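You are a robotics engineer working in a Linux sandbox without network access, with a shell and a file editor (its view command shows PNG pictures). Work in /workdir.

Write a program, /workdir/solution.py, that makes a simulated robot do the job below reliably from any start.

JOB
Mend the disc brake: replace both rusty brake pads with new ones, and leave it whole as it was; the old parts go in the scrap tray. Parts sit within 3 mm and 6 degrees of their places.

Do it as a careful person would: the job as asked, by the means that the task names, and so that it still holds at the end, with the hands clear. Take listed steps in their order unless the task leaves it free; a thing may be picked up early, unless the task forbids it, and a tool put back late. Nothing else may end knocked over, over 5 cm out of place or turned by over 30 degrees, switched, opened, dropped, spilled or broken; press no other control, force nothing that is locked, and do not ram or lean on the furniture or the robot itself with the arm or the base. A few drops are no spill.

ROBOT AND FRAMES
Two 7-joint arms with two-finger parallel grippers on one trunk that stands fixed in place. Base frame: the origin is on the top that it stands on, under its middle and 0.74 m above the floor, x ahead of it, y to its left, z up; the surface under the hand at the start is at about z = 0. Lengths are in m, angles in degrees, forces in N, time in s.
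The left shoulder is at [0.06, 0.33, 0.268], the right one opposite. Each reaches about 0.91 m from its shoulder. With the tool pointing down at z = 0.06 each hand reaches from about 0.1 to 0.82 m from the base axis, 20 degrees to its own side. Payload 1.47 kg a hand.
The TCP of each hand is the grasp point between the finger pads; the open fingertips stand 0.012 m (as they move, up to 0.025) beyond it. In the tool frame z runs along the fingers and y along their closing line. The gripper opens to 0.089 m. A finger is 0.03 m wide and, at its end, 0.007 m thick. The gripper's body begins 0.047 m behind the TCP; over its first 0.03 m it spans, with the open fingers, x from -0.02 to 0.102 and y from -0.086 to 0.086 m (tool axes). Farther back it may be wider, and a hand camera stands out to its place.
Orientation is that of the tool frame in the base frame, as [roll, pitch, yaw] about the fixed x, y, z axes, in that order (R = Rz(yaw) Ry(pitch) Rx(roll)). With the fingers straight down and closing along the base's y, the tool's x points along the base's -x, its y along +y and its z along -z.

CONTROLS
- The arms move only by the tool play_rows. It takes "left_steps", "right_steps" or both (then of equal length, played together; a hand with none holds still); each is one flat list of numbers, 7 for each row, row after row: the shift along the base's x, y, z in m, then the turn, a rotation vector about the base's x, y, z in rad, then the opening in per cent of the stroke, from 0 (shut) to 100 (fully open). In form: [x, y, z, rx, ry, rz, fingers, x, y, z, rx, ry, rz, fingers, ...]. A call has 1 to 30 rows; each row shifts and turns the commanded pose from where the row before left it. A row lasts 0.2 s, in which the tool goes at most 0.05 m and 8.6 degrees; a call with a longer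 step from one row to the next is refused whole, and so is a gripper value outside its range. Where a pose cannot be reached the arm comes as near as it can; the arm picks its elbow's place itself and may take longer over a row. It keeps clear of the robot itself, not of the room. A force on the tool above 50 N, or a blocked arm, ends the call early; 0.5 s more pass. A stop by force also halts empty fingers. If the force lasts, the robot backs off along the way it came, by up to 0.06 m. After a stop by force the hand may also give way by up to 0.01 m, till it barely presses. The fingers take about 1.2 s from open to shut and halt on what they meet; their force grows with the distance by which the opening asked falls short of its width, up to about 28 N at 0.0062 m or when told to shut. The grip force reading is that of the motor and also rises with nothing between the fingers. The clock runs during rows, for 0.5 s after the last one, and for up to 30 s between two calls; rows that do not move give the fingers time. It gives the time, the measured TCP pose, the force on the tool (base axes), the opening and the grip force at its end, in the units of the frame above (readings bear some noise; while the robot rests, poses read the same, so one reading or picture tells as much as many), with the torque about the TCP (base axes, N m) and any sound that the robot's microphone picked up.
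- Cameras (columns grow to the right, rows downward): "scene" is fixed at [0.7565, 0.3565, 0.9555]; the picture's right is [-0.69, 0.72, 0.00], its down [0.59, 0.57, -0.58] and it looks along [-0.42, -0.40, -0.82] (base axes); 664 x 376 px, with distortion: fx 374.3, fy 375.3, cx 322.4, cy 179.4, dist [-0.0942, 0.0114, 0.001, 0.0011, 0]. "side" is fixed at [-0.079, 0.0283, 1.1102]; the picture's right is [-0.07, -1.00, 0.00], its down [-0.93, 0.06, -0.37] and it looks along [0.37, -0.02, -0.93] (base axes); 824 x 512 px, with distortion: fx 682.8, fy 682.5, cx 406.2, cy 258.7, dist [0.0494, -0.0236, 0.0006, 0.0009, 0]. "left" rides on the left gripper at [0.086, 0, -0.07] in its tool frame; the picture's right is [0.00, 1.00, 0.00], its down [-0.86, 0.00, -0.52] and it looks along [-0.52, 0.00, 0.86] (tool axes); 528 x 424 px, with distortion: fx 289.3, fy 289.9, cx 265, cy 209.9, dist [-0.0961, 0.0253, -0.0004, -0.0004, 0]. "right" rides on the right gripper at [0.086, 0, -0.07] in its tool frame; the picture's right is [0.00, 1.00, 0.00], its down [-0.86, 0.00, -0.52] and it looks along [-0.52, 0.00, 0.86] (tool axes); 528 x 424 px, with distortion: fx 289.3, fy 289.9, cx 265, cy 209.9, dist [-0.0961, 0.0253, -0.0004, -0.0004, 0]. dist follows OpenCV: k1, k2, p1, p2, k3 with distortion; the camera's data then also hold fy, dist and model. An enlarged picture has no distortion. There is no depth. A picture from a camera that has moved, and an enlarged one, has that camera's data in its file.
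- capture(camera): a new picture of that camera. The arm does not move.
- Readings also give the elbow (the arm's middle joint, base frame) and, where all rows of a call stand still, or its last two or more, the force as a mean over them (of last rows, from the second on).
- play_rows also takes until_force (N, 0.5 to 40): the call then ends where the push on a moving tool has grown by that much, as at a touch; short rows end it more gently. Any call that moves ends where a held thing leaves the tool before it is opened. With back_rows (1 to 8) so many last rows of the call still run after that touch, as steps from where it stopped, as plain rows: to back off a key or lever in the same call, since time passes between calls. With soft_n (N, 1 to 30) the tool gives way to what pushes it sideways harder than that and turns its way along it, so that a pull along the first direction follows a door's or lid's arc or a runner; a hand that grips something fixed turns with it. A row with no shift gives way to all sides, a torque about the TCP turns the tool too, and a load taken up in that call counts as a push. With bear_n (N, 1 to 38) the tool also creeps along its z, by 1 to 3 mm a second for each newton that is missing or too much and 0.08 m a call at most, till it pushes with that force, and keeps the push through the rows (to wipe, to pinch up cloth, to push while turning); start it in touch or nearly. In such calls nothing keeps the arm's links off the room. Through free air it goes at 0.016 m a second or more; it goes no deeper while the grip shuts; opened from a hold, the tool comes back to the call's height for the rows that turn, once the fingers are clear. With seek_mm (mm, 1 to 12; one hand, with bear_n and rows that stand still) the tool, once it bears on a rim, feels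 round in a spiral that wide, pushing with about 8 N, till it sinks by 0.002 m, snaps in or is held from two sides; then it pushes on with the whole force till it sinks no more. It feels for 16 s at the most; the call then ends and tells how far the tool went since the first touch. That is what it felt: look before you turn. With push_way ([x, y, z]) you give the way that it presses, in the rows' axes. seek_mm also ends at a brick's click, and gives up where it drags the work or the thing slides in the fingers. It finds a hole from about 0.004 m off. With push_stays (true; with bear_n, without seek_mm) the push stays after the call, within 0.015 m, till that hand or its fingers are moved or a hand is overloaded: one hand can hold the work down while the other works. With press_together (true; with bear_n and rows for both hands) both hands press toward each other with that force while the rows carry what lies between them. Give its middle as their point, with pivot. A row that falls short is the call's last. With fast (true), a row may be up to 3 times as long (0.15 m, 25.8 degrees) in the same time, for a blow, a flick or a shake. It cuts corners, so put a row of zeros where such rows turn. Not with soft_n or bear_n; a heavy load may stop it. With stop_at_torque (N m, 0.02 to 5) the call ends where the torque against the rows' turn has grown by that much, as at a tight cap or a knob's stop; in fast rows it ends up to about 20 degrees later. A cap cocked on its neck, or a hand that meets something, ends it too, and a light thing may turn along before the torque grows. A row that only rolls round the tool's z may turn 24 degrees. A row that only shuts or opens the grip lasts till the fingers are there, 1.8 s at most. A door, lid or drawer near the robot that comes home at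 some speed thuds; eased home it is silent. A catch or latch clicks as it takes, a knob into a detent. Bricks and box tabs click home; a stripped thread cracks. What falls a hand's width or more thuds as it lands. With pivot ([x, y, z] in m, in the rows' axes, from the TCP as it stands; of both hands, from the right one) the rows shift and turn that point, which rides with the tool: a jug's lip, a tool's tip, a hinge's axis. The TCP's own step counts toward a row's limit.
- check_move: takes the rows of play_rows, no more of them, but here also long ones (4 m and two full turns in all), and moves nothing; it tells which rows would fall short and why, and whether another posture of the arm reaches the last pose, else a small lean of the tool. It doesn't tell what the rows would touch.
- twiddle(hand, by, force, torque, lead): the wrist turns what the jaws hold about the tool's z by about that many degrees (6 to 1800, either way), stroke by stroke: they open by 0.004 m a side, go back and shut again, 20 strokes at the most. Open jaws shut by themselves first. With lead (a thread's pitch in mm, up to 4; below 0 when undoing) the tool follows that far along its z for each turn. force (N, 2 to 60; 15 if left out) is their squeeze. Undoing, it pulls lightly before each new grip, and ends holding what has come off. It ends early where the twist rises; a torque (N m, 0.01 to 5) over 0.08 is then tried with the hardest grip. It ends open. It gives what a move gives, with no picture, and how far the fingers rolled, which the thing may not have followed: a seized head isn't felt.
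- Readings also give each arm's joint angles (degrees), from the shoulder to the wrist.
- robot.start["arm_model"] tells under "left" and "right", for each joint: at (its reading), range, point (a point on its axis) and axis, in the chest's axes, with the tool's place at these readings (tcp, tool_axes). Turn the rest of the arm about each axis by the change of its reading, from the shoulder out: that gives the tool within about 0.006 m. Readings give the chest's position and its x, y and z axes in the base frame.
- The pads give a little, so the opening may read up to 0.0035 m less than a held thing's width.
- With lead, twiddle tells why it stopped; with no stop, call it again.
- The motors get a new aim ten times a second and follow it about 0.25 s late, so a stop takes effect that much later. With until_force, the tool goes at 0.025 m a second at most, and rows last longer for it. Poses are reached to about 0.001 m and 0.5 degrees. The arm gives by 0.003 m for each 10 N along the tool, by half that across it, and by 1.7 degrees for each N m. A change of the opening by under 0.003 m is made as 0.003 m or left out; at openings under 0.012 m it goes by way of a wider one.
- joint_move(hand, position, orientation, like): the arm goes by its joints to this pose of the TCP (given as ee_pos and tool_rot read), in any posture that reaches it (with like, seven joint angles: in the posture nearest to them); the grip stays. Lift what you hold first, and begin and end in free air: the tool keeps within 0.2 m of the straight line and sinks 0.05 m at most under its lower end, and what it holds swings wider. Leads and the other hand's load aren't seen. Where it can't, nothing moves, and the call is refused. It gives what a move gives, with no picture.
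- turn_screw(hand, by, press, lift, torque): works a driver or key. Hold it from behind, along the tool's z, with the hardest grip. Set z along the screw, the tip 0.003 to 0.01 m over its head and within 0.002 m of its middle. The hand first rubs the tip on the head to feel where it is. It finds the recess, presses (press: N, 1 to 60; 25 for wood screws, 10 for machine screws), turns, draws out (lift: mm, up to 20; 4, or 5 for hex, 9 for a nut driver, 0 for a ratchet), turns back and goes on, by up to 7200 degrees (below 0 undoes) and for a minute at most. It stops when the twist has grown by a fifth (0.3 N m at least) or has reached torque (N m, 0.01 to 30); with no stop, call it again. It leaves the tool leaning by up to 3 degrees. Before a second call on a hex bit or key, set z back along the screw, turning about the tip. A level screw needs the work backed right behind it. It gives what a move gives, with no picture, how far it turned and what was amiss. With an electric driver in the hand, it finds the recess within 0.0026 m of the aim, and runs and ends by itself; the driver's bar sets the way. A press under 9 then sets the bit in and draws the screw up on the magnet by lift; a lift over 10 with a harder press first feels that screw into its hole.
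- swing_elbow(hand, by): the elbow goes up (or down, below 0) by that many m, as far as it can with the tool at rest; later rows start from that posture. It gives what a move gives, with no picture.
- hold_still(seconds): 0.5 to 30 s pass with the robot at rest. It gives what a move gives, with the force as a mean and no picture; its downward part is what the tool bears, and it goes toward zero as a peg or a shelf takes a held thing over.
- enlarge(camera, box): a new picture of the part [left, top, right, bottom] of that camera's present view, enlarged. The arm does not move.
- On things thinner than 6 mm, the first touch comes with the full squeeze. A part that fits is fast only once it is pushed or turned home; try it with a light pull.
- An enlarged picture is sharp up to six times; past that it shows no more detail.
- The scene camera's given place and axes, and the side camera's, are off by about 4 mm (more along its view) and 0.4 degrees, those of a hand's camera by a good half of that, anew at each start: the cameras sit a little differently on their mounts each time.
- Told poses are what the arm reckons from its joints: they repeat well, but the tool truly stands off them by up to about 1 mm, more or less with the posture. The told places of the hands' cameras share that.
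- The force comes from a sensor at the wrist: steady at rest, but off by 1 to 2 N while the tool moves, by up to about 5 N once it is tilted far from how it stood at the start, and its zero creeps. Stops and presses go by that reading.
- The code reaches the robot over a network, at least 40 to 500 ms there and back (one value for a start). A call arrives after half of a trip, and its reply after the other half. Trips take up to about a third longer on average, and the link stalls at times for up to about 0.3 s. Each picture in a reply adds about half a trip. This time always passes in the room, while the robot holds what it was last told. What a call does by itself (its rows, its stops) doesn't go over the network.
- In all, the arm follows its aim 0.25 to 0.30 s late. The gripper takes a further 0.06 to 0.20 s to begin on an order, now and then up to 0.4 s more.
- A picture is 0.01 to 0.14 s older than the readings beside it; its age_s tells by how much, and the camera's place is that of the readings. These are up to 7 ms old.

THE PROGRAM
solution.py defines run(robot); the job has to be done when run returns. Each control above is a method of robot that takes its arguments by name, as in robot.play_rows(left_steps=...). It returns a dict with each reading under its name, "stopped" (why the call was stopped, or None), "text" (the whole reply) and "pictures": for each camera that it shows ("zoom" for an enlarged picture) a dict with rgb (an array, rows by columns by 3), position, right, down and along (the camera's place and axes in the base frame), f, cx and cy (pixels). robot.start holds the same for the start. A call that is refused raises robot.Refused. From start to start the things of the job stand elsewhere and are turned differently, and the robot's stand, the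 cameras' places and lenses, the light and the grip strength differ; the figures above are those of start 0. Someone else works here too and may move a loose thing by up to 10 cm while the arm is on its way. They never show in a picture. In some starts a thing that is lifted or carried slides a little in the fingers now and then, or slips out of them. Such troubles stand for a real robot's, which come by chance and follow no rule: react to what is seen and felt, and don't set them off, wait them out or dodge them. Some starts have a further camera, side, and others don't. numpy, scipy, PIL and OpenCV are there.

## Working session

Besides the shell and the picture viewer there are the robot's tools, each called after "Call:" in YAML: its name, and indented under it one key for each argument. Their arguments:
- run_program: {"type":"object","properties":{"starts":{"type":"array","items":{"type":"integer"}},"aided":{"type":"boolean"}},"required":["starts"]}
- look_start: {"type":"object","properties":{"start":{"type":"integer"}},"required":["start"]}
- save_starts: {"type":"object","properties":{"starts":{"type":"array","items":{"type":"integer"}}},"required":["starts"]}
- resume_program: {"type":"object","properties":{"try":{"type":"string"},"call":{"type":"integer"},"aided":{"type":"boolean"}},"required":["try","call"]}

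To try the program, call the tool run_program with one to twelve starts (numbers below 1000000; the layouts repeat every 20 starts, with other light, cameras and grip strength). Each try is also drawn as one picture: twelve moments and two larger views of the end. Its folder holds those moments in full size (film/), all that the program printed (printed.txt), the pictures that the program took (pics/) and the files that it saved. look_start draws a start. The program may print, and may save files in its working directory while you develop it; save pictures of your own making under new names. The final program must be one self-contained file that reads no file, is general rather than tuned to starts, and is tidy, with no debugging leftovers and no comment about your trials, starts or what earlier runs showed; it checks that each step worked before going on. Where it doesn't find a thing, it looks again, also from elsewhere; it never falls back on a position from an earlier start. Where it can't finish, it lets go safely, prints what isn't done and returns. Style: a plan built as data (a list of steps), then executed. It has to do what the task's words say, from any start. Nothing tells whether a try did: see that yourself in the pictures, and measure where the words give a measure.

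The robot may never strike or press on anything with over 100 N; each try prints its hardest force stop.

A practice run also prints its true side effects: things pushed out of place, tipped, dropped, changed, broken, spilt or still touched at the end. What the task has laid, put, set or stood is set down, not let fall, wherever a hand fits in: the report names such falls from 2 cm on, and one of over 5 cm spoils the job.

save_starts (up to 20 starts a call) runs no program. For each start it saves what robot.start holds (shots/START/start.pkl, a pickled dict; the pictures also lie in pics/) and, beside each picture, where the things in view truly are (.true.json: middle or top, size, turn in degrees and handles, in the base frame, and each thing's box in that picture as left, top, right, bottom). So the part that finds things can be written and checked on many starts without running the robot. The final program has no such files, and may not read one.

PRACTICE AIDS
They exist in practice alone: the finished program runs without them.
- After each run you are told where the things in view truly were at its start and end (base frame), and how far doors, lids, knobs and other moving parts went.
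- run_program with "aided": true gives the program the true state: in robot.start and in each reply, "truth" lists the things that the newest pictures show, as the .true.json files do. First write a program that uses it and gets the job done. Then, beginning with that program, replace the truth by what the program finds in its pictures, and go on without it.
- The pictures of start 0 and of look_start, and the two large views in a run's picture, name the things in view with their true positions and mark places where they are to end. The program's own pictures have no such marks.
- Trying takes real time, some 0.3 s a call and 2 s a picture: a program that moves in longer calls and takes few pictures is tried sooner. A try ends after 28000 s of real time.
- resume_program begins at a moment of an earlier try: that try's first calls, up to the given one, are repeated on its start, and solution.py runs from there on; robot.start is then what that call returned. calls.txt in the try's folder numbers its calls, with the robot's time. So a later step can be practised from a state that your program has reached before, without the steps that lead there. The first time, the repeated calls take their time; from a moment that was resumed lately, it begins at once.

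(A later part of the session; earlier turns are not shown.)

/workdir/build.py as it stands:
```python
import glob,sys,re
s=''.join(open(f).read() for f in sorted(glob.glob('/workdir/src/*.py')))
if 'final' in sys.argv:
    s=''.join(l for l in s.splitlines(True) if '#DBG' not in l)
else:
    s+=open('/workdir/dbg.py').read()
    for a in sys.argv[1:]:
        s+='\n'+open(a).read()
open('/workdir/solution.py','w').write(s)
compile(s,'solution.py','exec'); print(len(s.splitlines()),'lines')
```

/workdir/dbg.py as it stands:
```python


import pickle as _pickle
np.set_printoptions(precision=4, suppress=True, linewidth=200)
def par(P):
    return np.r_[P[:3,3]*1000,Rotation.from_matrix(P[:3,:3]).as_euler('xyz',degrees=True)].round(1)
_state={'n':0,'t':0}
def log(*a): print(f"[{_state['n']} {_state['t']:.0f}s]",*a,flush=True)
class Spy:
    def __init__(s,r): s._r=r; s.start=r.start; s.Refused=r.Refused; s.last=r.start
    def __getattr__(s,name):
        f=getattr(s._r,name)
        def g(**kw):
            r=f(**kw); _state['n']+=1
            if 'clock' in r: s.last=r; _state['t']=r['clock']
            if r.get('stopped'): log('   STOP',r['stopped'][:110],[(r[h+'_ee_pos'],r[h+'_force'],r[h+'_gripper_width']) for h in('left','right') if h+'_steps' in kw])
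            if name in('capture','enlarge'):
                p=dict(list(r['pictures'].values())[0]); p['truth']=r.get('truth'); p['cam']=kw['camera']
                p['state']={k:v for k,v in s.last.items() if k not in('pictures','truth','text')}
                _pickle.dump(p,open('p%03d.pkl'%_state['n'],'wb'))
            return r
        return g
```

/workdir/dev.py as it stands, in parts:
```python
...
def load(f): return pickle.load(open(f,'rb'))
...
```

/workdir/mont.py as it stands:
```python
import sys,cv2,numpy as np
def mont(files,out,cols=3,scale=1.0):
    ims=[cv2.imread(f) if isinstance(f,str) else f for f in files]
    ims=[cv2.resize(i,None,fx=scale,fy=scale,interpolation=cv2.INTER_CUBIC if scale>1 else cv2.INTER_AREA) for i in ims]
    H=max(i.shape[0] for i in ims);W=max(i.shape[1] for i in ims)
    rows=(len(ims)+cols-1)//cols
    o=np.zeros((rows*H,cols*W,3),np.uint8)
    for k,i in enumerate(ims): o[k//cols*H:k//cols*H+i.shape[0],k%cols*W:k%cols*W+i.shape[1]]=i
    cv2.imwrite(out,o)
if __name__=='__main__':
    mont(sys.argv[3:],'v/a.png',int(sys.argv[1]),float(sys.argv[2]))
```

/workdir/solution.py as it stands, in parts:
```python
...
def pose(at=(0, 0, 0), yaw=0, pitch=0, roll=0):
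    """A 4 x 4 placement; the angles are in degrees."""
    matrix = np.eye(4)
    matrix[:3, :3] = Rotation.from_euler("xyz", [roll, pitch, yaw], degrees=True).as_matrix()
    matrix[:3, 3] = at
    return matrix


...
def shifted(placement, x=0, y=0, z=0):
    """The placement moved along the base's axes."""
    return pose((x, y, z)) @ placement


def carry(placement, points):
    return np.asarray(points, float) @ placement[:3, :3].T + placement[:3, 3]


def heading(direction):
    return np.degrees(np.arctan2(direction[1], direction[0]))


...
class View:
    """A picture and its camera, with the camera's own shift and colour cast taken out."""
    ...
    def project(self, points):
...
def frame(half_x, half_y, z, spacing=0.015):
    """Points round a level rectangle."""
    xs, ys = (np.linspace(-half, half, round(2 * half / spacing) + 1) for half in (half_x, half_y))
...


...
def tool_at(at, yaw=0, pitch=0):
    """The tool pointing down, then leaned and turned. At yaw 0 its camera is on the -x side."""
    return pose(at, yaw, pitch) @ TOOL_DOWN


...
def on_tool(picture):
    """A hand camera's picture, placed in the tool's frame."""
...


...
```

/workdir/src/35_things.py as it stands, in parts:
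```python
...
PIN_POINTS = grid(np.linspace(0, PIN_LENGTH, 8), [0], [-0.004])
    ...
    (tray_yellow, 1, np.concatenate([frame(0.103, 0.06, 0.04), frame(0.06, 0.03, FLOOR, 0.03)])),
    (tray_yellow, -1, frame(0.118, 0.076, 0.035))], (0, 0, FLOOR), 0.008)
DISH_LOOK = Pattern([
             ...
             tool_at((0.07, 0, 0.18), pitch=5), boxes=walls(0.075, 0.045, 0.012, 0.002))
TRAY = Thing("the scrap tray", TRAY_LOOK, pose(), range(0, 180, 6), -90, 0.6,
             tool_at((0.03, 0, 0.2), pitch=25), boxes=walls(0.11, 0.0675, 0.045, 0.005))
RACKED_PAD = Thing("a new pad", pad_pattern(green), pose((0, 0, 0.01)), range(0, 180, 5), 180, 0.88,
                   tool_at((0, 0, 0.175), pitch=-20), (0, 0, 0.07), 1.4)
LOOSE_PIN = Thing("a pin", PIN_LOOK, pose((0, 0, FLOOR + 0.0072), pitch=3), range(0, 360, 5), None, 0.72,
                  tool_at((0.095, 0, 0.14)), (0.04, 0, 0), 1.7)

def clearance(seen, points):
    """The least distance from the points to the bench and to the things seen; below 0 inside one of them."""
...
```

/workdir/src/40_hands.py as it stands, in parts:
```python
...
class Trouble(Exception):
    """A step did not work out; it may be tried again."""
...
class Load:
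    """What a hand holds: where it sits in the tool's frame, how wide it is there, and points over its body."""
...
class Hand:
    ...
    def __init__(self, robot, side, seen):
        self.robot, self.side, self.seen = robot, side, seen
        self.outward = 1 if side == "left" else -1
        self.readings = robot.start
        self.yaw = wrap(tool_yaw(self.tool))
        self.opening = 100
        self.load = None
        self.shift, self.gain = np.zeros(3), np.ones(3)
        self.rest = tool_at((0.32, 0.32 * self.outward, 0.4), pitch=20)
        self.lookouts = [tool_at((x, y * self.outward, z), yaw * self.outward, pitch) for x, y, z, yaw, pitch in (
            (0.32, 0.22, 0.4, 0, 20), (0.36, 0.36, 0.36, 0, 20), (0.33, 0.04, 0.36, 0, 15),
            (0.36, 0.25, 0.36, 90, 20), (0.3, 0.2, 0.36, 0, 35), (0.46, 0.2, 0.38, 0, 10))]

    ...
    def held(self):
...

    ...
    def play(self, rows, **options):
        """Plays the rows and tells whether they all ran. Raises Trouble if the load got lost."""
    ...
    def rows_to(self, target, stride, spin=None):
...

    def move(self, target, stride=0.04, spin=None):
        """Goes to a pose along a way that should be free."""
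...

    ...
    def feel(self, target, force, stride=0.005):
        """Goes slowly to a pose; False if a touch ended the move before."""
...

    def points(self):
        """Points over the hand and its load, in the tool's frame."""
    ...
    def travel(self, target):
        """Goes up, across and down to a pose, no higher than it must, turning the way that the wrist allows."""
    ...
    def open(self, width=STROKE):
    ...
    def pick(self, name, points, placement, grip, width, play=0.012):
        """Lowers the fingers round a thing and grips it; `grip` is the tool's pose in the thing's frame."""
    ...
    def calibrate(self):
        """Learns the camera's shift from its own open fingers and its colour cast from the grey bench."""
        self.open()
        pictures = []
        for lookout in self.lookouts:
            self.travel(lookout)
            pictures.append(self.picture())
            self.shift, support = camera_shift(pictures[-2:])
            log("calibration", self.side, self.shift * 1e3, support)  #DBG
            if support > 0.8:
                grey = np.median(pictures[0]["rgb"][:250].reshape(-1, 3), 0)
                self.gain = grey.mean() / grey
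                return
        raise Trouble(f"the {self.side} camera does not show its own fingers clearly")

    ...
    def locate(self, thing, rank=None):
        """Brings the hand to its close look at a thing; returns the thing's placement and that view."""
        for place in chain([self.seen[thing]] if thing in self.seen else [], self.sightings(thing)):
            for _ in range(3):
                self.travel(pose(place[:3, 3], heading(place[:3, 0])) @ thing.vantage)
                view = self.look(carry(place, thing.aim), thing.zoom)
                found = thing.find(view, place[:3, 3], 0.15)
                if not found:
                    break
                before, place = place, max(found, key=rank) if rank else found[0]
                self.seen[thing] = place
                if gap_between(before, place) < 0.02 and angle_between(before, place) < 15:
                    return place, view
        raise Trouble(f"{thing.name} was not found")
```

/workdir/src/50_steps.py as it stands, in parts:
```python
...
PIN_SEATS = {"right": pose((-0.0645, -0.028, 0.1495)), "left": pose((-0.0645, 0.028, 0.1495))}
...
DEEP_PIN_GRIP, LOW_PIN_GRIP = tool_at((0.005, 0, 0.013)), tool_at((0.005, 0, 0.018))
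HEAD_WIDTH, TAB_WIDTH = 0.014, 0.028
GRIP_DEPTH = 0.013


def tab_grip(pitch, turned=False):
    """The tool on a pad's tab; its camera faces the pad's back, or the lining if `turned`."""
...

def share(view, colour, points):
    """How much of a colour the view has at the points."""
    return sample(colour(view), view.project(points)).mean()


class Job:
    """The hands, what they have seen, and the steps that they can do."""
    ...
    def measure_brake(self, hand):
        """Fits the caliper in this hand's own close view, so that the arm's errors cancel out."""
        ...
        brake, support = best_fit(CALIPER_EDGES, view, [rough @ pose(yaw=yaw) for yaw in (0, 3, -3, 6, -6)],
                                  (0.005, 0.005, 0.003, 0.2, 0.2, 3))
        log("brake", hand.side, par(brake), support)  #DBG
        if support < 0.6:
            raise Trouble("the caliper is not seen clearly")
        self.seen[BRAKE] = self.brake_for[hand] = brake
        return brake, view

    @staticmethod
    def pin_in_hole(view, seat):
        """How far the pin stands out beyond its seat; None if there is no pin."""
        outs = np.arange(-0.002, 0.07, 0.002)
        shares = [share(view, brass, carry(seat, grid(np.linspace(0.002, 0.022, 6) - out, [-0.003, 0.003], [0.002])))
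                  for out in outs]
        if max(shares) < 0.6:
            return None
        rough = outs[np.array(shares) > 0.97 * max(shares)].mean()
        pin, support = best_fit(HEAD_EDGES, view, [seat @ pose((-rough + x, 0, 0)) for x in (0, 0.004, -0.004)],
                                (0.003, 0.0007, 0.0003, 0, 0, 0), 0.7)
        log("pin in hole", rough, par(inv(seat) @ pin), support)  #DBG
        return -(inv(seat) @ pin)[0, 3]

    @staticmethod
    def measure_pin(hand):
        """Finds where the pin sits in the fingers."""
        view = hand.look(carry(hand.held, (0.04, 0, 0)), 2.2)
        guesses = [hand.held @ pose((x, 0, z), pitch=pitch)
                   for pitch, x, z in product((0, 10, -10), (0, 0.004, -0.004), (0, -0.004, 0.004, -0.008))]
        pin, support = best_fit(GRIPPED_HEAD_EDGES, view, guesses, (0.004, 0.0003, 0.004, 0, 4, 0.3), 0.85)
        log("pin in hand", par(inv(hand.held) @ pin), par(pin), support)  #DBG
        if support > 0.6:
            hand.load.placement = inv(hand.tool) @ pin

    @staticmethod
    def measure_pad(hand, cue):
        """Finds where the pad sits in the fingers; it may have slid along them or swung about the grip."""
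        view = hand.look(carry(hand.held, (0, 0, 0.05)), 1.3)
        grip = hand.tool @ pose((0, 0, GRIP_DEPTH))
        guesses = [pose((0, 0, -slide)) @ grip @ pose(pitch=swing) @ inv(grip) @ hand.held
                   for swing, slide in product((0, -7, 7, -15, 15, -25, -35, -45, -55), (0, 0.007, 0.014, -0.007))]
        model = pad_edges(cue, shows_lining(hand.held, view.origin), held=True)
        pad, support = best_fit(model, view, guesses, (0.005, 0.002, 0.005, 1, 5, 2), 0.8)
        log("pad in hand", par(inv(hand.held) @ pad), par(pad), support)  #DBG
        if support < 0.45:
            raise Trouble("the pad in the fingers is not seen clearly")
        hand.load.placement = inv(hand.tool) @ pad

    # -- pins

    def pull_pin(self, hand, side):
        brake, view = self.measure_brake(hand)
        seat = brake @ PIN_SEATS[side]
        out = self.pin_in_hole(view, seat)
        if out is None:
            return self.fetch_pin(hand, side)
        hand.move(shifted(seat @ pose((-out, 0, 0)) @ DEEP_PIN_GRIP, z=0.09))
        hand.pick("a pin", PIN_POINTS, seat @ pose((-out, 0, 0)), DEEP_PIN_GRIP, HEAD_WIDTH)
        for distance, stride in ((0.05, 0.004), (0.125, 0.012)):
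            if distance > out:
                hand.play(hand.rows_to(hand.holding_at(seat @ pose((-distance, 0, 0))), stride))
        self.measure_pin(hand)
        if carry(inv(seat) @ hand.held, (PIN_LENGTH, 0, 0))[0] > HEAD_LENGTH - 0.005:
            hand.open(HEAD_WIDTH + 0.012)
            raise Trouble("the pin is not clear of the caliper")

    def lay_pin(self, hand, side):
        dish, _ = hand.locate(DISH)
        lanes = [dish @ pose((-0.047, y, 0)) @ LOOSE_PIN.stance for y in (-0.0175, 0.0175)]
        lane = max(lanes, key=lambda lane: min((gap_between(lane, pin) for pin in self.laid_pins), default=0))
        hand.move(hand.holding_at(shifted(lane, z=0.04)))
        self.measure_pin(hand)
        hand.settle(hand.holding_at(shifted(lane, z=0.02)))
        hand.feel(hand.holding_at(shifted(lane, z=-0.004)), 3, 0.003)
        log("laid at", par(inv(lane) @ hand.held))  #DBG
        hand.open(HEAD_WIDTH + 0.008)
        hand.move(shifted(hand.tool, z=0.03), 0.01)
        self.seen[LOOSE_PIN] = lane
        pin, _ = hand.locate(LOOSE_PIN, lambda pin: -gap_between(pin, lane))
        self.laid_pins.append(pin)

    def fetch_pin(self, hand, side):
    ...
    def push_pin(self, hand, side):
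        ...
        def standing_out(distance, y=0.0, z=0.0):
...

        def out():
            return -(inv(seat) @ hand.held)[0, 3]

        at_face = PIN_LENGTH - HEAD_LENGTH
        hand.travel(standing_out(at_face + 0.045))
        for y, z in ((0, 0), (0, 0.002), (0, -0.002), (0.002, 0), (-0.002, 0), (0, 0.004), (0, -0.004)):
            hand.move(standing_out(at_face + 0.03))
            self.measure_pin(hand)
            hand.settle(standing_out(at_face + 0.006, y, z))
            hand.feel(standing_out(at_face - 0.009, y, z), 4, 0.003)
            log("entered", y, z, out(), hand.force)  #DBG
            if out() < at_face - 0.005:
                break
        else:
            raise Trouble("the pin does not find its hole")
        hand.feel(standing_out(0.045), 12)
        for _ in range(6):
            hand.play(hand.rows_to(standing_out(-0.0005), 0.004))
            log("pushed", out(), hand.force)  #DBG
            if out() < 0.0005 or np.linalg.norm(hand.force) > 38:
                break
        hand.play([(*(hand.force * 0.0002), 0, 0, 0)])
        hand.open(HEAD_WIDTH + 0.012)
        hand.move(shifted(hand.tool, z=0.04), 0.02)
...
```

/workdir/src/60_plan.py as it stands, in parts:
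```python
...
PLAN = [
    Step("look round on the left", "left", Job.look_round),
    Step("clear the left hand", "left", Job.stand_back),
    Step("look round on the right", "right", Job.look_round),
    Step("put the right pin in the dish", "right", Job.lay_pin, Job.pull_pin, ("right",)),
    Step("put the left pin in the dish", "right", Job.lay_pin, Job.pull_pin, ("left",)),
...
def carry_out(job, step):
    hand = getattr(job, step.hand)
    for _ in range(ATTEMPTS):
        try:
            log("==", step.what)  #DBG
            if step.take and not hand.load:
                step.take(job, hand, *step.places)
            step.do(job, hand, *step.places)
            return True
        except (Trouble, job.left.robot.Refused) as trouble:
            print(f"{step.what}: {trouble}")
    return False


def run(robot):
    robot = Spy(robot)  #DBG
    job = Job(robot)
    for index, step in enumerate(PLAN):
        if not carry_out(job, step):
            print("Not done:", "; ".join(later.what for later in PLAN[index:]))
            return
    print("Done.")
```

Call:
run_program:
  starts: [1]
  aided: true

```text
start 1: the program ran to its end; ended at 373 s after 215 calls; force stops 0; side effects: bp old0 is still touched; picture: runs/010_start1/film.png
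truly, at the start (base frame, m): new brake pad middle [0.194, 0.218, 0.067], turned -54.0 degrees; new brake pad middle [0.248, 0.256, 0.067], turned 126.0 degrees; retaining pin middle [0.378, 0.103, 0.15], turned -90.0 degrees; retaining pin middle [0.378, 0.047, 0.15], turned -90.0 degrees; rusty brake pad middle [0.372, 0.075, 0.153], turned -90.0 degrees; rusty brake pad middle [0.408, 0.075, 0.153], turned 90.0 degrees; scrap tray inside top [0.496, -0.245, 0.004], turned -107.0 degrees; pad holder middle [0.215, 0.233, 0.014], turned -54.0 degrees; leaflet middle [0.677, 0.425, 0.133], turned -89.0 degrees; pin dish middle [0.27, -0.19, 0.006], turned -90.0 degrees
truly, at the end (base frame, m): new brake pad middle [0.194, 0.218, 0.067], turned -54.0 degrees; new brake pad middle [0.248, 0.256, 0.067], turned 126.0 degrees; retaining pin middle [0.281, -0.193, 0.01], turned 176.0 degrees; retaining pin middle [0.253, -0.193, 0.01], turned 179.0 degrees; rusty brake pad middle [0.44, -0.2, 0.336], turned -90.0 degrees; rusty brake pad middle [0.408, 0.075, 0.153], turned 90.0 degrees; scrap tray inside top [0.496, -0.245, 0.004], turned -107.0 degrees; scrap tray middle [0.496, -0.245, 0.023], turned -107.0 degrees; brake fluid bottle middle [0.71, -0.245, 0.109], turned -98.0 degrees; pad holder middle [0.215, 0.233, 0.014], turned -54.0 degrees; brake cleaner can middle [0.68, -0.395, 0.097], turned -76.0 degrees; pin dish middle [0.27, -0.19, 0.006], turned -90.0 degrees
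rusty pad
[180 307s]    find the scrap tray [ 496.  -242.     0.     0.     0.  -106.9] 0.51
[180 307s]    find the scrap tray [ 496.  -242.     0.     0.     0.  -106.9] 0.51
[185 317s]    find the scrap tray [ 493.  -243.     0.     0.     0.  -108.4] 0.5
[185 317s]    find the scrap tray [ 544.  -215.     0.     0.     0.   -17.6] 0.43
[185 317s]    find the scrap tray [ 512.  -188.     0.     0.     0.  -108.8] 0.4
[185 317s]    find the scrap tray [ 503.  -215.     0.     0.     0.  -108.8] 0.39
[188 324s]    find the scrap tray [ 496.  -242.     0.     0.     0.  -106.9] 0.51
[192 331s]    find the scrap tray [ 495.  -247.     0.     0.     0.  -107.2] 0.7
[196 338s]    find the scrap tray [ 496.  -242.     0.     0.     0.  -107.2] 0.52
[196 338s]    find the scrap tray [ 496.  -242.     0.     0.     0.  -107.2] 0.52
[199 344s]    find the scrap tray [ 497.  -252.     0.     0.     0.  -106.9] 0.51
[199 344s]    find the scrap tray [ 475.  -245.     0.     0.     0.  -105.7] 0.47
[199 344s]    find the scrap tray [ 502. -296.    0.    0.    0.  -15.] 0.45
[199 344s]    find the scrap tray [ 490.  -275.     0.     0.     0.  -106.9] 0.43
[202 351s]    find the scrap tray [ 495.  -242.     0.     0.     0.  -107.2] 0.54
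[202 351s]    find the scrap tray [ 495.  -242.     0.     0.     0.  -107.2] 0.54
[204 353s]    find the scrap tray [ 496.  -243.     0.     0.     0.  -107.2] 0.56
[207 357s]    find the scrap tray [ 496.  -245.     0.     0.     0.  -106.9] 0.67
[207 357s]    find the scrap tray [ 531.  -257.     0.     0.     0.  -107.6] 0.39
[210 362s]    find the scrap tray [ 496.  -242.     0.     0.     0.  -107.2] 0.52
[210 362s]    find the scrap tray [ 496.  -242.     0.     0.     0.  -107.2] 0.52
[213 368s]    find the scrap tray [ 480. -251.    0.    0.    0.  -90.] 0.39
[213 368s]    find the scrap tray [ 480. -251.    0.    0.    0.  -90.] 0.39
[213 368s]    find the scrap tray [ 480.  -181.     0.     0.     0.   -89.3] 0.33
[213 368s]    find the scrap tray [ 480.  -209.     0.     0.     0.   -89.6] 0.32
[215 372s]    find the scrap tray [ 489.  -247.     0.     0.     0.  -104.2] 0.35
[215 372s]    find the scrap tray [ 517.  -298.     0.     0.     0.   -14.6] 0.33
scrap the near rusty pad: the scrap tray was not found
Not done: scrap the near rusty pad; scrap the far rusty pad; clear the right hand; fit the near new pad; fit the far new pad; clear the left hand; put the left pin back; put the right pin back; clear the right hand
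```

```bash
cd /workdir && grep -v "find the" runs/010_start1/printed.txt | head -40; grep -m8 "scrap tray" runs/010_start1/printed.txt; python3 -c "
from dev import *
mont([load('runs/010_start1/p%03d.pkl'%n)['rgb'][:,:,::-1] for n in (188,192,196)],'v/a.png',3)"
```

```text
[0 0s] == look round on the left
[3 2s] calibration left [-0.918   0.4391  2.3829] 0.9135802469135802
[4 2s]    find a new pad [ 188.5  215.    10.     0.     0.  -144.2] 0.79
[4 2s]    find a new pad [ 182.   228.    10.     0.     0.  -173.8] 0.64
[4 2s] == clear the left hand
[5 5s] == look round on the right
[8 8s] calibration right [ 1.8356 -1.3039 -2.3207] 0.9753086419753086
[9 8s] == put the right pin in the dish
[11 17s] brake right [390.   72.1  -0.3  -0.6   0.1  -0.4] 0.9752475247524752
[11 17s] pin in hole 0.0 [ 0.7  0.2 -0.1 -0.   0.  -0. ] 1.0
[22 36s]    STOP stopped in row 11 (right hand): the held thing left the tool; the commanded pose is now the measured one [([0.2891, 0.0453, 0.1618], [0.1, 0.2, -0.1], 0.0)]
put the right pin in the dish: a pin slipped out of the fingers
[23 38s] == put the right pin in the dish
[26 40s] brake right [390.2  73.9  -0.9  -0.1   0.1  -0.2] 0.9801980198019802
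[26 40s] pin in hole 0.003 [-2.6 -0.5  0.  -0.   0.  -0. ] 0.921875
[39 61s] pin in hand [ 8.3 -0.3 -2.  -0.  -1.3  0.1] [199.2  46.8 144.9  -0.6  -0.1   0.4] 1.0
[44 69s] pin in hand [ 0.3 -0.3 -0.2  0.   0.1  0. ] [ 251.7 -141.7   50.5    0.2    3.   -90. ] 1.0
[48 76s]    STOP stopped in row 8 (right hand): the force on the tool changed by as much as was asked; the commanded pose now l [([0.2523, -0.1399, 0.0298], [0.1, 0.3, -0.1], 0.0132)]
[49 77s] laid at [-0.2 -0.   4.  -0.1 -0.1  0. ]
[55 84s]    find a pin [ 251.8 -142.    11.2    0.     3.   -90. ] 0.88
[55 84s] == put the left pin in the dish
[58 90s] brake right [390.1  73.9  -0.8   0.    0.1  -0.1] 0.9851485148514851
[58 90s] pin in hole 0.0 [ 0.9  0.  -0.1 -0.   0.   0. ] 0.953125
[69 109s] pin in hand [ 0.1 -0.1 -0.3 -0.  -0.3  0.1] [201.7 101.6 148.6  -0.2  -0.   -0.1] 1.0
[75 118s] pin in hand [ 0.9 -0.1 -0.5 -0.   0.1 -0.2] [ 286.5 -141.2   50.1   -0.1    3.   -90.1] 1.0
[79 124s]    STOP stopped in row 7 (right hand): the force on the tool changed by as much as was asked; the commanded pose now l [([0.2875, -0.146, 0.0296], [0.0, 0.4, -0.2], 0.0136)]
[80 126s] laid at [-0.1 -0.9  4.6 -0.1 -0.4  0.2]
[86 133s]    find a pin [ 279.7 -143.3   11.2    0.     3.   -89.6] 0.88
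[86 133s]    find a pin [ 251.8 -140.3   11.2    0.     3.   -90. ] 0.88
[86 133s] == scrap the near rusty pad
[89 138s] brake right [390.   73.9  -1.   -0.    0.1  -0.1] 0.9900990099009901
scrap the near rusty pad: the scrap tray was not found
[139 230s] == scrap the near rusty pad
scrap the near rusty pad: the scrap tray was not found
[177 301s] == scrap the near rusty pad
scrap the near rusty pad: the scrap tray was not found
Not done: scrap the near rusty pad; scrap the far rusty pad; clear the right hand; fit the near new pad; fit the far new pad; clear the left hand; put the left pin back; put the right pin back; clear the right hand
[9 8s]    find the scrap tray [ 498.  -248.     0.     0.     0.  -107.2] 0.73
[9 8s]    find the scrap tray [ 512.  -300.     0.     0.     0.   -19.9] 0.45
[109 174s]    find the scrap tray [ 493.  -243.     0.     0.     0.  -108.4] 0.5
[109 174s]    find the scrap tray [ 544.  -215.     0.     0.     0.   -17.3] 0.43
[109 174s]    find the scrap tray [ 512.  -187.     0.     0.     0.  -109.1] 0.4
[109 174s]    find the scrap tray [ 502.  -217.     0.     0.     0.  -108.4] 0.4
[116 187s]    find the scrap tray [ 495.  -247.     0.     0.     0.  -106.9] 0.68
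[123 200s]    find the scrap tray [ 497.  -252.     0.     0.     0.  -106.9] 0.52
```

View /workdir/v/a.png

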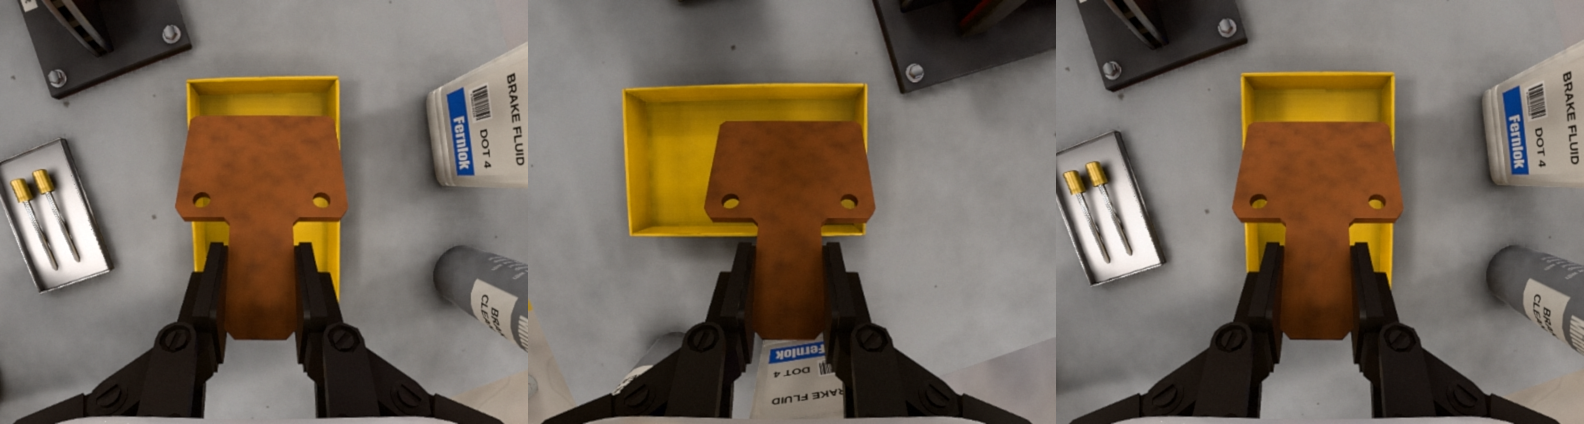

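```bash
cd /workdir && sed -n '10,24p' runs/010_start1/calls.txt && cat > x.py <<'EOF'
def run(robot):
    robot=Spy(robot); job=Job(robot); h=job.right; h.opening=0
    def show(t): log(t,par(h.tool),h.force,h.readings['right_ft_torque'],h.width,h.readings['right_finger_force'])
    show('start')
    for k in range(14):
        h.play([(-0.002,0,0,0,0,0)]*2); show('pull')
EOF
python3 build.py x.py
```

```text
10 17.2 s play_rows
11 17.6 s enlarge
12 19.6 s play_rows
13 21.7 s play_rows
14 23.2 s play_rows
15 24.3 s play_rows
16 25.4 s play_rows
17 27.9 s play_rows
18 29.0 s play_rows
19 30.4 s play_rows
20 31.5 s play_rows
21 33.2 s play_rows
22 36.2 s play_rows
23 37.6 s hold_still
24 38.9 s play_rows
1054 lines
```

Call:
resume_program:
  try: "010_start1"
  call: 21
  aided: true

```text
start 1: the program ran to its end; ended at 52 s after 14 calls; force stops 0; side effects: none; picture: runs/011_start1/film.png
truly, at the start (base frame, m): new brake pad middle [0.194, 0.218, 0.067], turned -54.0 degrees; new brake pad middle [0.248, 0.256, 0.067], turned 126.0 degrees; retaining pin middle [0.378, 0.103, 0.15], turned -90.0 degrees; retaining pin middle [0.378, 0.047, 0.15], turned -90.0 degrees; rusty brake pad middle [0.372, 0.075, 0.153], turned -90.0 degrees; rusty brake pad middle [0.408, 0.075, 0.153], turned 90.0 degrees; scrap tray inside top [0.496, -0.245, 0.004], turned -107.0 degrees; pad holder middle [0.215, 0.233, 0.014], turned -54.0 degrees; leaflet middle [0.677, 0.425, 0.133], turned -89.0 degrees; pin dish middle [0.27, -0.19, 0.006], turned -90.0 degrees
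truly, at the end (base frame, m): new brake pad middle [0.194, 0.218, 0.067], turned -54.0 degrees; new brake pad middle [0.248, 0.256, 0.067], turned 126.0 degrees; retaining pin middle [0.378, 0.103, 0.15], turned -90.0 degrees; retaining pin middle [0.361, 0.047, 0.15], turned -90.0 degrees; rusty brake pad middle [0.372, 0.075, 0.153], turned -90.0 degrees; rusty brake pad middle [0.408, 0.075, 0.153], turned 90.0 degrees; scrap tray inside top [0.496, -0.245, 0.004], turned -107.0 degrees; pad holder middle [0.215, 0.233, 0.014], turned -54.0 degrees; pin dish middle [0.27, -0.19, 0.006], turned -90.0 degrees; scrap tray middle [0.496, -0.245, 0.023], turned -107.0 degrees
[0 0s] start [ 331.6   46.6  162.  -179.3   -0.4  179.8] [1.9 4.4 0.1] [-0.01, 0.07, 0.14] 0.014 27.7
[1 34s] pull [ 331.6   46.6  161.9 -179.5   -0.4  179.8] [9.  5.8 0.1] [0.01, 0.12, 0.27] 0.014 27.3
[2 36s] pull [ 331.4   46.6  162.3 -179.7    0.   179.6] [17.3  8.5 -0.3] [0.03, 0.01, 0.34] 0.014 27.7
[3 37s] pull [ 330.7   46.6  162.3 -179.8    0.4  179.5] [23.1  9.1 -2.4] [0.06, -0.16, 0.36] 0.014 28.1
[4 38s] pull [ 326.8   46.5  163.5 -179.9    0.6  179.4] [22.3  8.6 -0.7] [0.04, -0.27, 0.3] 0.014 27.8
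[5 40s] pull [ 322.7   46.5  164.1 -179.9    0.7  179.3] [21.   6.6 -3.7] [0.07, -0.29, 0.28] 0.0136 27.7
[6 41s] pull [ 318.    46.5  164.4 -179.9    0.6  179.3] [20.   5.9 -3.7] [0.06, -0.27, 0.27] 0.0136 27.6
[7 42s] pull [ 314.3   46.4  164.4 -179.9    0.6  179.3] [20.3  6.3 -4.1] [0.05, -0.26, 0.26] 0.0136 27.9
[8 44s] pull [ 310.8   46.3  164.9 -179.9    0.6  179.2] [20.3  6.  -3.4] [0.06, -0.26, 0.24] 0.0136 28.0
[9 45s] pull [ 306.4   46.3  164.9 -179.9    0.6  179.2] [19.6  5.2 -1.8] [0.03, -0.28, 0.23] 0.0136 27.8
[10 46s] pull [ 302.4   46.5  165.3 -179.9    0.6  179.1] [19.3  4.9 -1.2] [0.04, -0.27, 0.16] 0.0136 27.8
[11 48s] pull [ 299.1   46.4  165.5 -179.9    0.6  179. ] [20.6  5.3 -2.2] [0.05, -0.28, 0.12] 0.0136 27.9
[12 49s] pull [ 294.4   46.2  165.9 -179.9    0.6  178.9] [19.   4.6 -1.4] [0.05, -0.24, 0.07] 0.0132 27.5
[13 50s]    STOP stopped in row 2 (right hand): the held thing left the tool; the commanded pose is now the measured one [([0.2796, 0.0454, 0.1624], [-0.2, 0.4, 0.1], 0.0)]
[13 50s] pull [ 279.6   45.4  162.4 -179.2   -0.3  179.5] [-0.2  0.4  0.1] [-0.05, 0.0, 0.0] 0.0 22.5
[14 51s] pull [ 275.7   45.2  161.8 -179.2   -0.4  179.5] [0.2 0.4 0.2] [-0.06, 0.04, 0.0] 0.0 22.0
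```

```bash
cd /workdir && cat > x.py <<'EOF'
def run(robot):
    robot=Spy(robot); job=Job(robot); h=job.right; h.opening=0
    def show(t): log(t,par(h.tool),h.force,h.readings['right_ft_torque'],h.width,h.readings['right_finger_force'])
    show('start')
    h.play([(0,0,0,0,0,0)]*3,soft_n=1); show('soft')
    for k in range(7):
        h.play([(-0.002,0,0,0,0,0)]*4,soft_n=1); show('pull')
    print(h.readings['text'][:600])
    h.play([(-0.01,0,0,0,0,0)]*6); show('out')
    h.load=Load('a pin',inv(DEEP_PIN_GRIP),0.014,PIN_POINTS); h.shift=np.array([1.8356,-1.3039,-2.3207])/1000; job.measure_pin(h)
EOF
python3 build.py x.py
```

```text
1058 lines
```

Call:
resume_program:
  try: "010_start1"
  call: 21
  aided: true

```text
start 1: the program crashed; ended at 49 s after 9 calls; force stops 0; side effects: bp pin1 is still touched; picture: runs/012_start1/film.png
truly, at the start (base frame, m): new brake pad middle [0.194, 0.218, 0.067], turned -54.0 degrees; new brake pad middle [0.248, 0.256, 0.067], turned 126.0 degrees; retaining pin middle [0.378, 0.103, 0.15], turned -90.0 degrees; retaining pin middle [0.378, 0.047, 0.15], turned -90.0 degrees; rusty brake pad middle [0.372, 0.075, 0.153], turned -90.0 degrees; rusty brake pad middle [0.408, 0.075, 0.153], turned 90.0 degrees; scrap tray inside top [0.496, -0.245, 0.004], turned -107.0 degrees; pad holder middle [0.215, 0.233, 0.014], turned -54.0 degrees; leaflet middle [0.677, 0.425, 0.133], turned -89.0 degrees; pin dish middle [0.27, -0.19, 0.006], turned -90.0 degrees
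truly, at the end (base frame, m): new brake pad middle [0.194, 0.218, 0.067], turned -54.0 degrees; new brake pad middle [0.248, 0.256, 0.067], turned 126.0 degrees; retaining pin middle [0.378, 0.103, 0.15], turned -90.0 degrees; retaining pin middle [0.269, 0.05, 0.15], turned -90.0 degrees; rusty brake pad middle [0.372, 0.075, 0.153], turned -90.0 degrees; rusty brake pad middle [0.408, 0.075, 0.153], turned 90.0 degrees; scrap tray inside top [0.496, -0.245, 0.004], turned -107.0 degrees; pad holder middle [0.215, 0.233, 0.014], turned -54.0 degrees; pin dish middle [0.27, -0.19, 0.006], turned -90.0 degrees; scrap tray middle [0.496, -0.245, 0.023], turned -107.0 degrees
0.4  179.9] [0.4 1.2 0.1] [-0.05, 0.02, 0.05] 0.014 27.9
[2 36s] pull [ 331.3   47.4  162.  -179.8   -0.1  179.3] [14.3  4.   0. ] [0.02, 0.07, 0.25] 0.014 27.8
[3 38s] pull [ 329.    47.6  162.4 -179.6    0.9  177.4] [24.1  0.2 -0.1] [-0.03, -0.29, 0.46] 0.0144 27.5
[4 40s] pull [ 320.2   47.8  162.8 -179.7    1.7  178.4] [21.5 -0.5  0.1] [-0.07, -0.27, 0.25] 0.0136 28.4
[5 42s] pull [ 311.2   47.9  163.  -179.7    2.5  179.2] [18.9 -0.8 -0.2] [-0.05, -0.22, 0.04] 0.0136 28.1
[6 43s] pull [ 302.6   47.9  163.2 -179.7    3.1  179.5] [18.6 -1.4 -0.1] [-0.07, -0.21, -0.03] 0.0132 27.8
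[7 45s] pull [ 294.1   47.8  163.1 -179.6    3.8  179.7] [18.1 -0.9  0. ] [-0.05, -0.13, -0.07] 0.0132 27.6
[8 47s] pull [ 279.2   48.1  162.2 -179.4    3.9 -180. ] [ 5.3 -0.9  0.1] [-0.04, 0.06, -0.1] 0.0136 27.5
clock: 46.7
left_ee_pos: [0.32, 0.3203, 0.3992]
left_tool_rot: [-179.5, -20.2, 179.9]
left_force: [0.4, 0.2, 0.1]
left_ft_torque: [-0.03, 0.05, 0.01]
left_gripper_width: 0.0888
left_finger_force: 0.1
left_joint angles: [48.4, -28.7, -33.0, 108.6, -8.4, 115.0, -161.1]
left_elbow: [0.014, 0.425, 0.5461]
right_ee_pos: [0.2792, 0.0481, 0.1622]
right_tool_rot: [-179.4, 3.9, -180.0]
right_force: [5.3, -0.9, 0.1]
right_ft_torque: [-0.04, 0.06, -0.1]
right_gripper_width: 0.0136
right_finger_force: 27.5
right_joint angles: [43.9, -2.4, 17.4, 131.4, -4.0, 49.5, -116.1]
right_elbow: [0.076, -0.292, 0.562
[9 49s] out [ 215.1   50.4  162.  -179.3    3.8 -179.4] [0.1 0.  0.2] [0.0, 0.04, 0.0] 0.0136 28.1
Traceback (most recent call last):
  File "solution.py", line 1058, in run
    h.load=Load('a pin',inv(DEEP_PIN_GRIP),0.014,PIN_POINTS); h.shift=np.array([1.8356,-1.3039,-2.3207])/1000; job.measure_pin(h)
                                                                                                               ~~~~~~~~~~~~~~~^^^
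  File "solution.py", line 798, in measure_pin
    view = hand.look(carry(hand.held, (0.04, 0, 0)), 2.2)
  File "solution.py", line 688, in look
    return View(self.picture(point, zoom), self.shift, self.gain)
                ~~~~~~~~~~~~^^^^^^^^^^^^^
  File "solution.py", line 681, in picture
    lens = View(on_tool(self.robot.start["pictures"][self.side]))
                        ~~~~~~~~~~~~~~~~~~~~~~~~~~~~^^^^^^^^^^^
KeyError: 'right'
```

```bash
cd /workdir && cat > x.py <<'EOF'
def run(robot):
    robot=Spy(robot); job=Job(robot); h=job.right; h.opening=0
    def show(t):
        tr=robot.capture(camera='right')['truth']
        log(t,par(h.tool),h.force,h.readings['right_ft_torque'],h.width,[t['centre'] for t in tr if 'retain' in t['name'] and t['centre'][1]<0.06])
    h.play([(0,0,0,0,0,0)]*3,soft_n=1); show('soft')
    h.play([(-0.003,0.0002,0,0,0,0)]*2); show('preload')
    h.play([(0,0,0,0,0,0)]*20); show('wait')
    for k,a in enumerate((3,-6,6,-6,6,-3)):
        h.play([(0,0,0,np.sign(a)*0.08,0,0)]*abs(a),pivot=[0,0,-0.013]); show('rock')
EOF
python3 build.py x.py
```

```text
1058 lines
```

Call:
resume_program:
  try: "010_start1"
  call: 21
  aided: true

```text
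start 1: the program ran to its end; ended at 58 s after 18 calls; force stops 0; side effects: bp pin1 is still touched; picture: runs/013_start1/film.png
truly, at the start (base frame, m): new brake pad middle [0.194, 0.218, 0.067], turned -54.0 degrees; new brake pad middle [0.248, 0.256, 0.067], turned 126.0 degrees; retaining pin middle [0.378, 0.103, 0.15], turned -90.0 degrees; retaining pin middle [0.378, 0.047, 0.15], turned -90.0 degrees; rusty brake pad middle [0.372, 0.075, 0.153], turned -90.0 degrees; rusty brake pad middle [0.408, 0.075, 0.153], turned 90.0 degrees; scrap tray inside top [0.496, -0.245, 0.004], turned -107.0 degrees; pad holder middle [0.215, 0.233, 0.014], turned -54.0 degrees; leaflet middle [0.677, 0.425, 0.133], turned -89.0 degrees; pin dish middle [0.27, -0.19, 0.006], turned -90.0 degrees
truly, at the end (base frame, m): new brake pad middle [0.194, 0.218, 0.067], turned -54.0 degrees; new brake pad middle [0.248, 0.256, 0.067], turned 126.0 degrees; retaining pin middle [0.378, 0.103, 0.15], turned -90.0 degrees; retaining pin middle [0.376, 0.047, 0.15], turned -90.0 degrees; rusty brake pad middle [0.372, 0.075, 0.153], turned -90.0 degrees; rusty brake pad middle [0.408, 0.075, 0.153], turned 90.0 degrees; scrap tray inside top [0.496, -0.245, 0.004], turned -107.0 degrees; pad holder middle [0.215, 0.233, 0.014], turned -54.0 degrees; pin dish middle [0.27, -0.19, 0.006], turned -90.0 degrees; scrap tray middle [0.496, -0.245, 0.023], turned -107.0 degrees
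[2 35s] soft [ 331.6   46.8  161.9 -179.3   -0.4  179.9] [0.4 1.2 0.1] [-0.05, 0.02, 0.05] 0.014 [[0.378, 0.047, 0.15]]
[4 37s] preload [ 331.6   46.9  161.9 -179.5   -0.3  179.8] [11.9  3.5  0.1] [0.01, 0.1, 0.19] 0.014 [[0.378, 0.047, 0.15]]
[6 42s] wait [ 331.5   46.9  161.9 -179.6   -0.2  179.8] [11.8  3.6  0. ] [0.0, 0.08, 0.19] 0.014 [[0.378, 0.047, 0.15]]
[8 44s] rock [330.6  44.2 161.8 166.8  -0.2 179.7] [11.   3.2 -0.1] [0.0, 0.02, 0.14] 0.0136 [[0.378, 0.047, 0.15]]
[10 47s] rock [ 329.8   49.9  161.6 -165.9    0.5  179.5] [7.6 2.  1.3] [0.0, -0.13, 0.13] 0.014 [[0.377, 0.047, 0.15]]
[12 50s] rock [329.3  44.7 161.2 166.7   0.5 179.4] [ 4.6 -0.6  2.5] [-0.02, -0.22, 0.01] 0.0136 [[0.377, 0.047, 0.15]]
[14 52s] rock [ 328.9   50.5  160.8 -165.5    0.4  179.5] [ 4.3 -0.2  4.5] [-0.08, -0.22, 0.01] 0.0136 [[0.377, 0.047, 0.15]]
[16 55s] rock [329.   44.7 161.1 166.7   0.  179.7] [ 2.  -1.3  6.8] [-0.09, -0.07, 0.09] 0.0136 [[0.377, 0.047, 0.15]]
[18 57s] rock [ 328.5   47.6  161.1 -179.5    0.3  179.6] [ 3.1 -1.1  7.5] [-0.07, 0.05, 0.05] 0.0136 [[0.376, 0.047, 0.15]]
```

```bash
cd /workdir && python3 - <<'EOF'
s=open('src/35_things.py').read()
s=s.replace("(tray_yellow, -1, frame(0.118","(yellow, -1, frame(0.118").replace('''-90, 0.6,
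             tool_at((0.03, 0, 0.2), pitch=25)''','''-90, 0.7,
             tool_at((0.035, 0, 0.15), pitch=25)''')
open('src/35_things.py','w').write(s)

s=open('src/40_hands.py').read()
s=s.replace('''        lens = View(on_tool(self.robot.start["pictures"][self.side]))
        half = lens.size / zoom / 2
        middle = np.clip(lens.project(carry(inv(self.tool), point)), half, lens.size - half)
''','''        half = self.lens.size / zoom / 2
        middle = np.clip(self.lens.project(carry(inv(self.tool), point)), half, self.lens.size - half)
''').replace("self.shift, self.gain = np.zeros(3), np.ones(3)","self.lens, self.shift, self.gain = None, np.zeros(3), np.ones(3)").replace("self.gain = grey.mean() / grey","self.lens, self.gain = View(on_tool(pictures[0])), grey.mean() / grey")
s=s.replace('''                self.travel(pose(place[:3, 3], heading(place[:3, 0])) @ thing.vantage)
''','''                vantage = pose(place[:3, 3] * [1, 1, 0], heading(place[:3, 0])) @ thing.vantage
                while clearance(self.seen, carry(vantage, self.points())) < 0.012 and vantage[2, 3] < 0.35:
                    vantage = shifted(vantage, z=0.02)
                self.travel(vantage)
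''')
open('src/40_hands.py','w').write(s)
s=open('src/35_things.py').read()
s=s.replace("tool_at((0, 0, 0.175), pitch=-20)","tool_at((0, 0, 0.185), pitch=-20)").replace("tool_at((0.095, 0, 0.14))","tool_at((0.095, 0, 0.15))")
open('src/35_things.py','w').write(s)

s=open('src/50_steps.py').read()
s=s.replace('''def share(view''','''def stands_out(pin, seat):
    return -(inv(seat) @ pin)[0, 3]


def share(view''')
s=s.replace('''GRIP_DEPTH = 0.013
''','''GRIP_DEPTH = 0.013
PIN_FORCE, PIN_ROCK, PIN_BINDS = 13, 18, 0.044
GIVE_ALONG, GIVE_ACROSS = 0.0005, 0.00015
''')
i=s.index('    def pull_pin'); j=s.index('    def lay_pin')
s=s[:i]+'''    @staticmethod
    def work_pin(hand, seat, goal):
        """Slides the held pin along its hole till it stands out by `goal` or stalls.

        The pin can bind harder than the fingers hold it, so it is rocked under a bounded force,
        while the hand gives way to what pushes it sideways.
        """
        way = np.sign(stands_out(hand.held, seat) - goal) * seat[:3, 0]
        goal_point, roll, progress = carry(seat, (-goal, 0, 0)), 0, [0.0]

        def stroke(advance, new_roll):
            across = hand.force - (hand.force @ way) * way
            axis = pose(hand.held[:3, 3], heading(seat[:3, 0]))
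            rocked = axis @ pose(roll=new_roll - roll) @ inv(axis) @ hand.tool
            hand.play(hand.rows_to(shifted(rocked, *(advance * way + GIVE_ACROSS * across)), 0.003))

        for _ in range(80):
            before = hand.held[:3, 3]
            remaining = (goal_point - before) @ way
            if remaining < 0.0003 or len(progress) > 5 and sum(progress[-3:]) < 0.0005:
                break
            new_roll = -PIN_ROCK if roll > 0 else PIN_ROCK
            stroke(min(min(progress[-1], remaining) + 0.7 * GIVE_ALONG * (PIN_FORCE + hand.force @ way), 0.006), new_roll)
            roll = new_roll
            progress.append((hand.held[:3, 3] - before) @ way)
        log("worked", len(progress), "out", round(stands_out(hand.held, seat), 4), "mm/stroke", (np.array(progress) * 1e3).round(1)[2::3], hand.force)  #DBG
        stroke(0.7 * GIVE_ALONG * hand.force @ way, 0)

    def pull_pin(self, hand, side):
        brake, view = self.measure_brake(hand)
        seat = brake @ PIN_SEATS[side]
        out = self.pin_in_hole(view, seat)
        if out is None:
            return self.fetch_pin(hand, side)
        pin = seat @ pose((-out, 0, 0))
        hand.move(shifted(pin @ DEEP_PIN_GRIP, z=0.09))
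        hand.pick("a pin", PIN_POINTS, pin, DEEP_PIN_GRIP, HEAD_WIDTH)
        if out < PIN_BINDS:
            self.work_pin(hand, seat, PIN_BINDS)
        if stands_out(hand.held, seat) < PIN_BINDS - 0.005:
            hand.open(HEAD_WIDTH + 0.012)
            raise Trouble("the pin does not come out")
        hand.move(shifted(hand.tool, *seat[:3, 0] * (stands_out(hand.held, seat) - 0.125)), 0.01)
        self.measure_pin(hand)

'''+s[j:]
i=s.index('        hand.feel(standing_out(0.045), 12)'); j=s.index('        hand.open(HEAD_WIDTH + 0.012)\n        hand.move(shifted(hand.tool, z=0.04), 0.02)')
s=s[:i]+'''        hand.feel(standing_out(PIN_BINDS), 8)
        self.work_pin(hand, seat, -0.003)
'''+s[j:]
s=s.replace('''        def out():
            return -(inv(seat) @ hand.held)[0, 3]

''','').replace("out() <","stands_out(hand.held, seat) <").replace("y, z, out(), hand","y, z, stands_out(hand.held, seat), hand").replace("return -(inv(seat) @ pin)[0, 3]\n\n    @staticmethod\n    def measure_pin","return stands_out(pin, seat)\n\n    @staticmethod\n    def measure_pin")
open('src/50_steps.py','w').write(s)

s=open('src/60_plan.py').read()
s=s.replace('''            log("==", step.what)  #DBG
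''','''            mark(job, step)  #DBG
''').replace('''    for index, step in enumerate(PLAN):
''','''    first = restore(job)  #DBG
    for index, step in enumerate(PLAN):
        if index < first: continue  #DBG
''')
open('src/60_plan.py','w').write(s)
EOF
cat >> dbg.py <<'EOF'
import base64 as _b64, io as _io
RESUME=None
def _things(): return {k:v for k,v in globals().items() if isinstance(v,Thing)}
def _dump(job):
    names={id(v):k for k,v in _things().items()}
    class P(_pickle.Pickler):
        def persistent_id(s,o):
            if id(o) in names and isinstance(o,Thing): return names[id(o)]
            if o is job.left: return 'left'
            if o is job.right: return 'right'
            if o is job.seen: return 'seen'
            if isinstance(o,(Load,View)): return (type(o).__name__,{k:v for k,v in vars(o).items() if k!='rgb'})
    f=_io.BytesIO()
    P(f).dump(dict(seen=dict(job.seen),job=vars(job),hands=[{k:v for k,v in vars(h).items() if k not in('robot','readings')} for h in(job.left,job.right)]))
    return f.getvalue()
def mark(job,step):
    log('==',step.what)
    _pickle.dump((_state['n'],[i for i,s in enumerate(PLAN) if s is step][0],_dump(job)),open('state%03d.pkl'%_state['n'],'wb'))
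def restore(job):
    if RESUME is None: return 0
    n,index,blob=_pickle.loads(_b64.b64decode(RESUME)); _state['n']=n
    class U(_pickle.Unpickler):
        def persistent_load(s,p):
            if isinstance(p,tuple):
                o=object.__new__(globals()[p[0]]); vars(o).update(p[1]); return o
            return getattr(job,p) if p in('left','right','seen') else globals()[p]
    d=U(_io.BytesIO(blob)).load()
    job.seen.update(d['seen']); vars(job).update(d['job'])
    for h,v in zip((job.left,job.right),d['hands']): vars(h).update(v); h.readings=h.robot.hold_still(seconds=0.5)
    return index
_print=print
def print(*a,**k):
    with open('log.txt','a') as f: _print(*a,file=f)
    if not str(a[0]).startswith('['): _print(*a,**k)
EOF
cat > build.py <<'EOF'
import glob,sys,re,base64
s=''.join(open(f).read() for f in sorted(glob.glob('/workdir/src/*.py')))
if 'final' in sys.argv:
    s=''.join(l for l in s.splitlines(True) if '#DBG' not in l)
else:
    s+=open('/workdir/dbg.py').read()
    for a in sys.argv[1:]:
        s+='\n'+(open(a).read() if a.endswith('.py') else 'RESUME=%r\n'%base64.b64encode(open(a,'rb').read()))
open('/workdir/solution.py','w').write(s)
compile(s,'solution.py','exec'); print(len(s.splitlines()),'lines')
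EOF
python3 build.py && python3 -c "import solution"
```

```text
1112 lines
```

Call:
run_program:
  starts: [1]
  aided: true

```text
start 1: the program ran to its end; ended at 386 s after 236 calls; force stops 0; side effects: none; picture: runs/014_start1/film.png
truly, at the start (base frame, m): new brake pad middle [0.194, 0.218, 0.067], turned -54.0 degrees; new brake pad middle [0.248, 0.256, 0.067], turned 126.0 degrees; retaining pin middle [0.378, 0.103, 0.15], turned -90.0 degrees; retaining pin middle [0.378, 0.047, 0.15], turned -90.0 degrees; rusty brake pad middle [0.372, 0.075, 0.153], turned -90.0 degrees; rusty brake pad middle [0.408, 0.075, 0.153], turned 90.0 degrees; scrap tray inside top [0.496, -0.245, 0.004], turned -107.0 degrees; pad holder middle [0.215, 0.233, 0.014], turned -54.0 degrees; leaflet middle [0.677, 0.425, 0.133], turned -89.0 degrees; pin dish middle [0.27, -0.19, 0.006], turned -90.0 degrees
truly, at the end (base frame, m): new brake pad middle [0.194, 0.218, 0.067], turned -54.0 degrees; new brake pad middle [0.248, 0.256, 0.067], turned 126.0 degrees; retaining pin middle [0.29, -0.193, 0.009], turned -178.0 degrees; retaining pin middle [0.253, -0.192, 0.01], turned 180.0 degrees; rusty brake pad middle [0.495, -0.239, 0.011], turned 173.0 degrees; rusty brake pad middle [0.495, -0.243, 0.026], turned -7.0 degrees; scrap tray inside top [0.496, -0.245, 0.004], turned -107.0 degrees; pad holder middle [0.215, 0.233, 0.014], turned -54.0 degrees; pin dish middle [0.27, -0.19, 0.006], turned -90.0 degrees; scrap tray middle [0.496, -0.245, 0.023], turned -107.0 degrees
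fit the near new pad: the brake was not found
fit the near new pad: the brake was not found
fit the near new pad: the brake was not found
Not done: fit the near new pad; fit the far new pad; clear the left hand; put the left pin back; put the right pin back; clear the right hand
```

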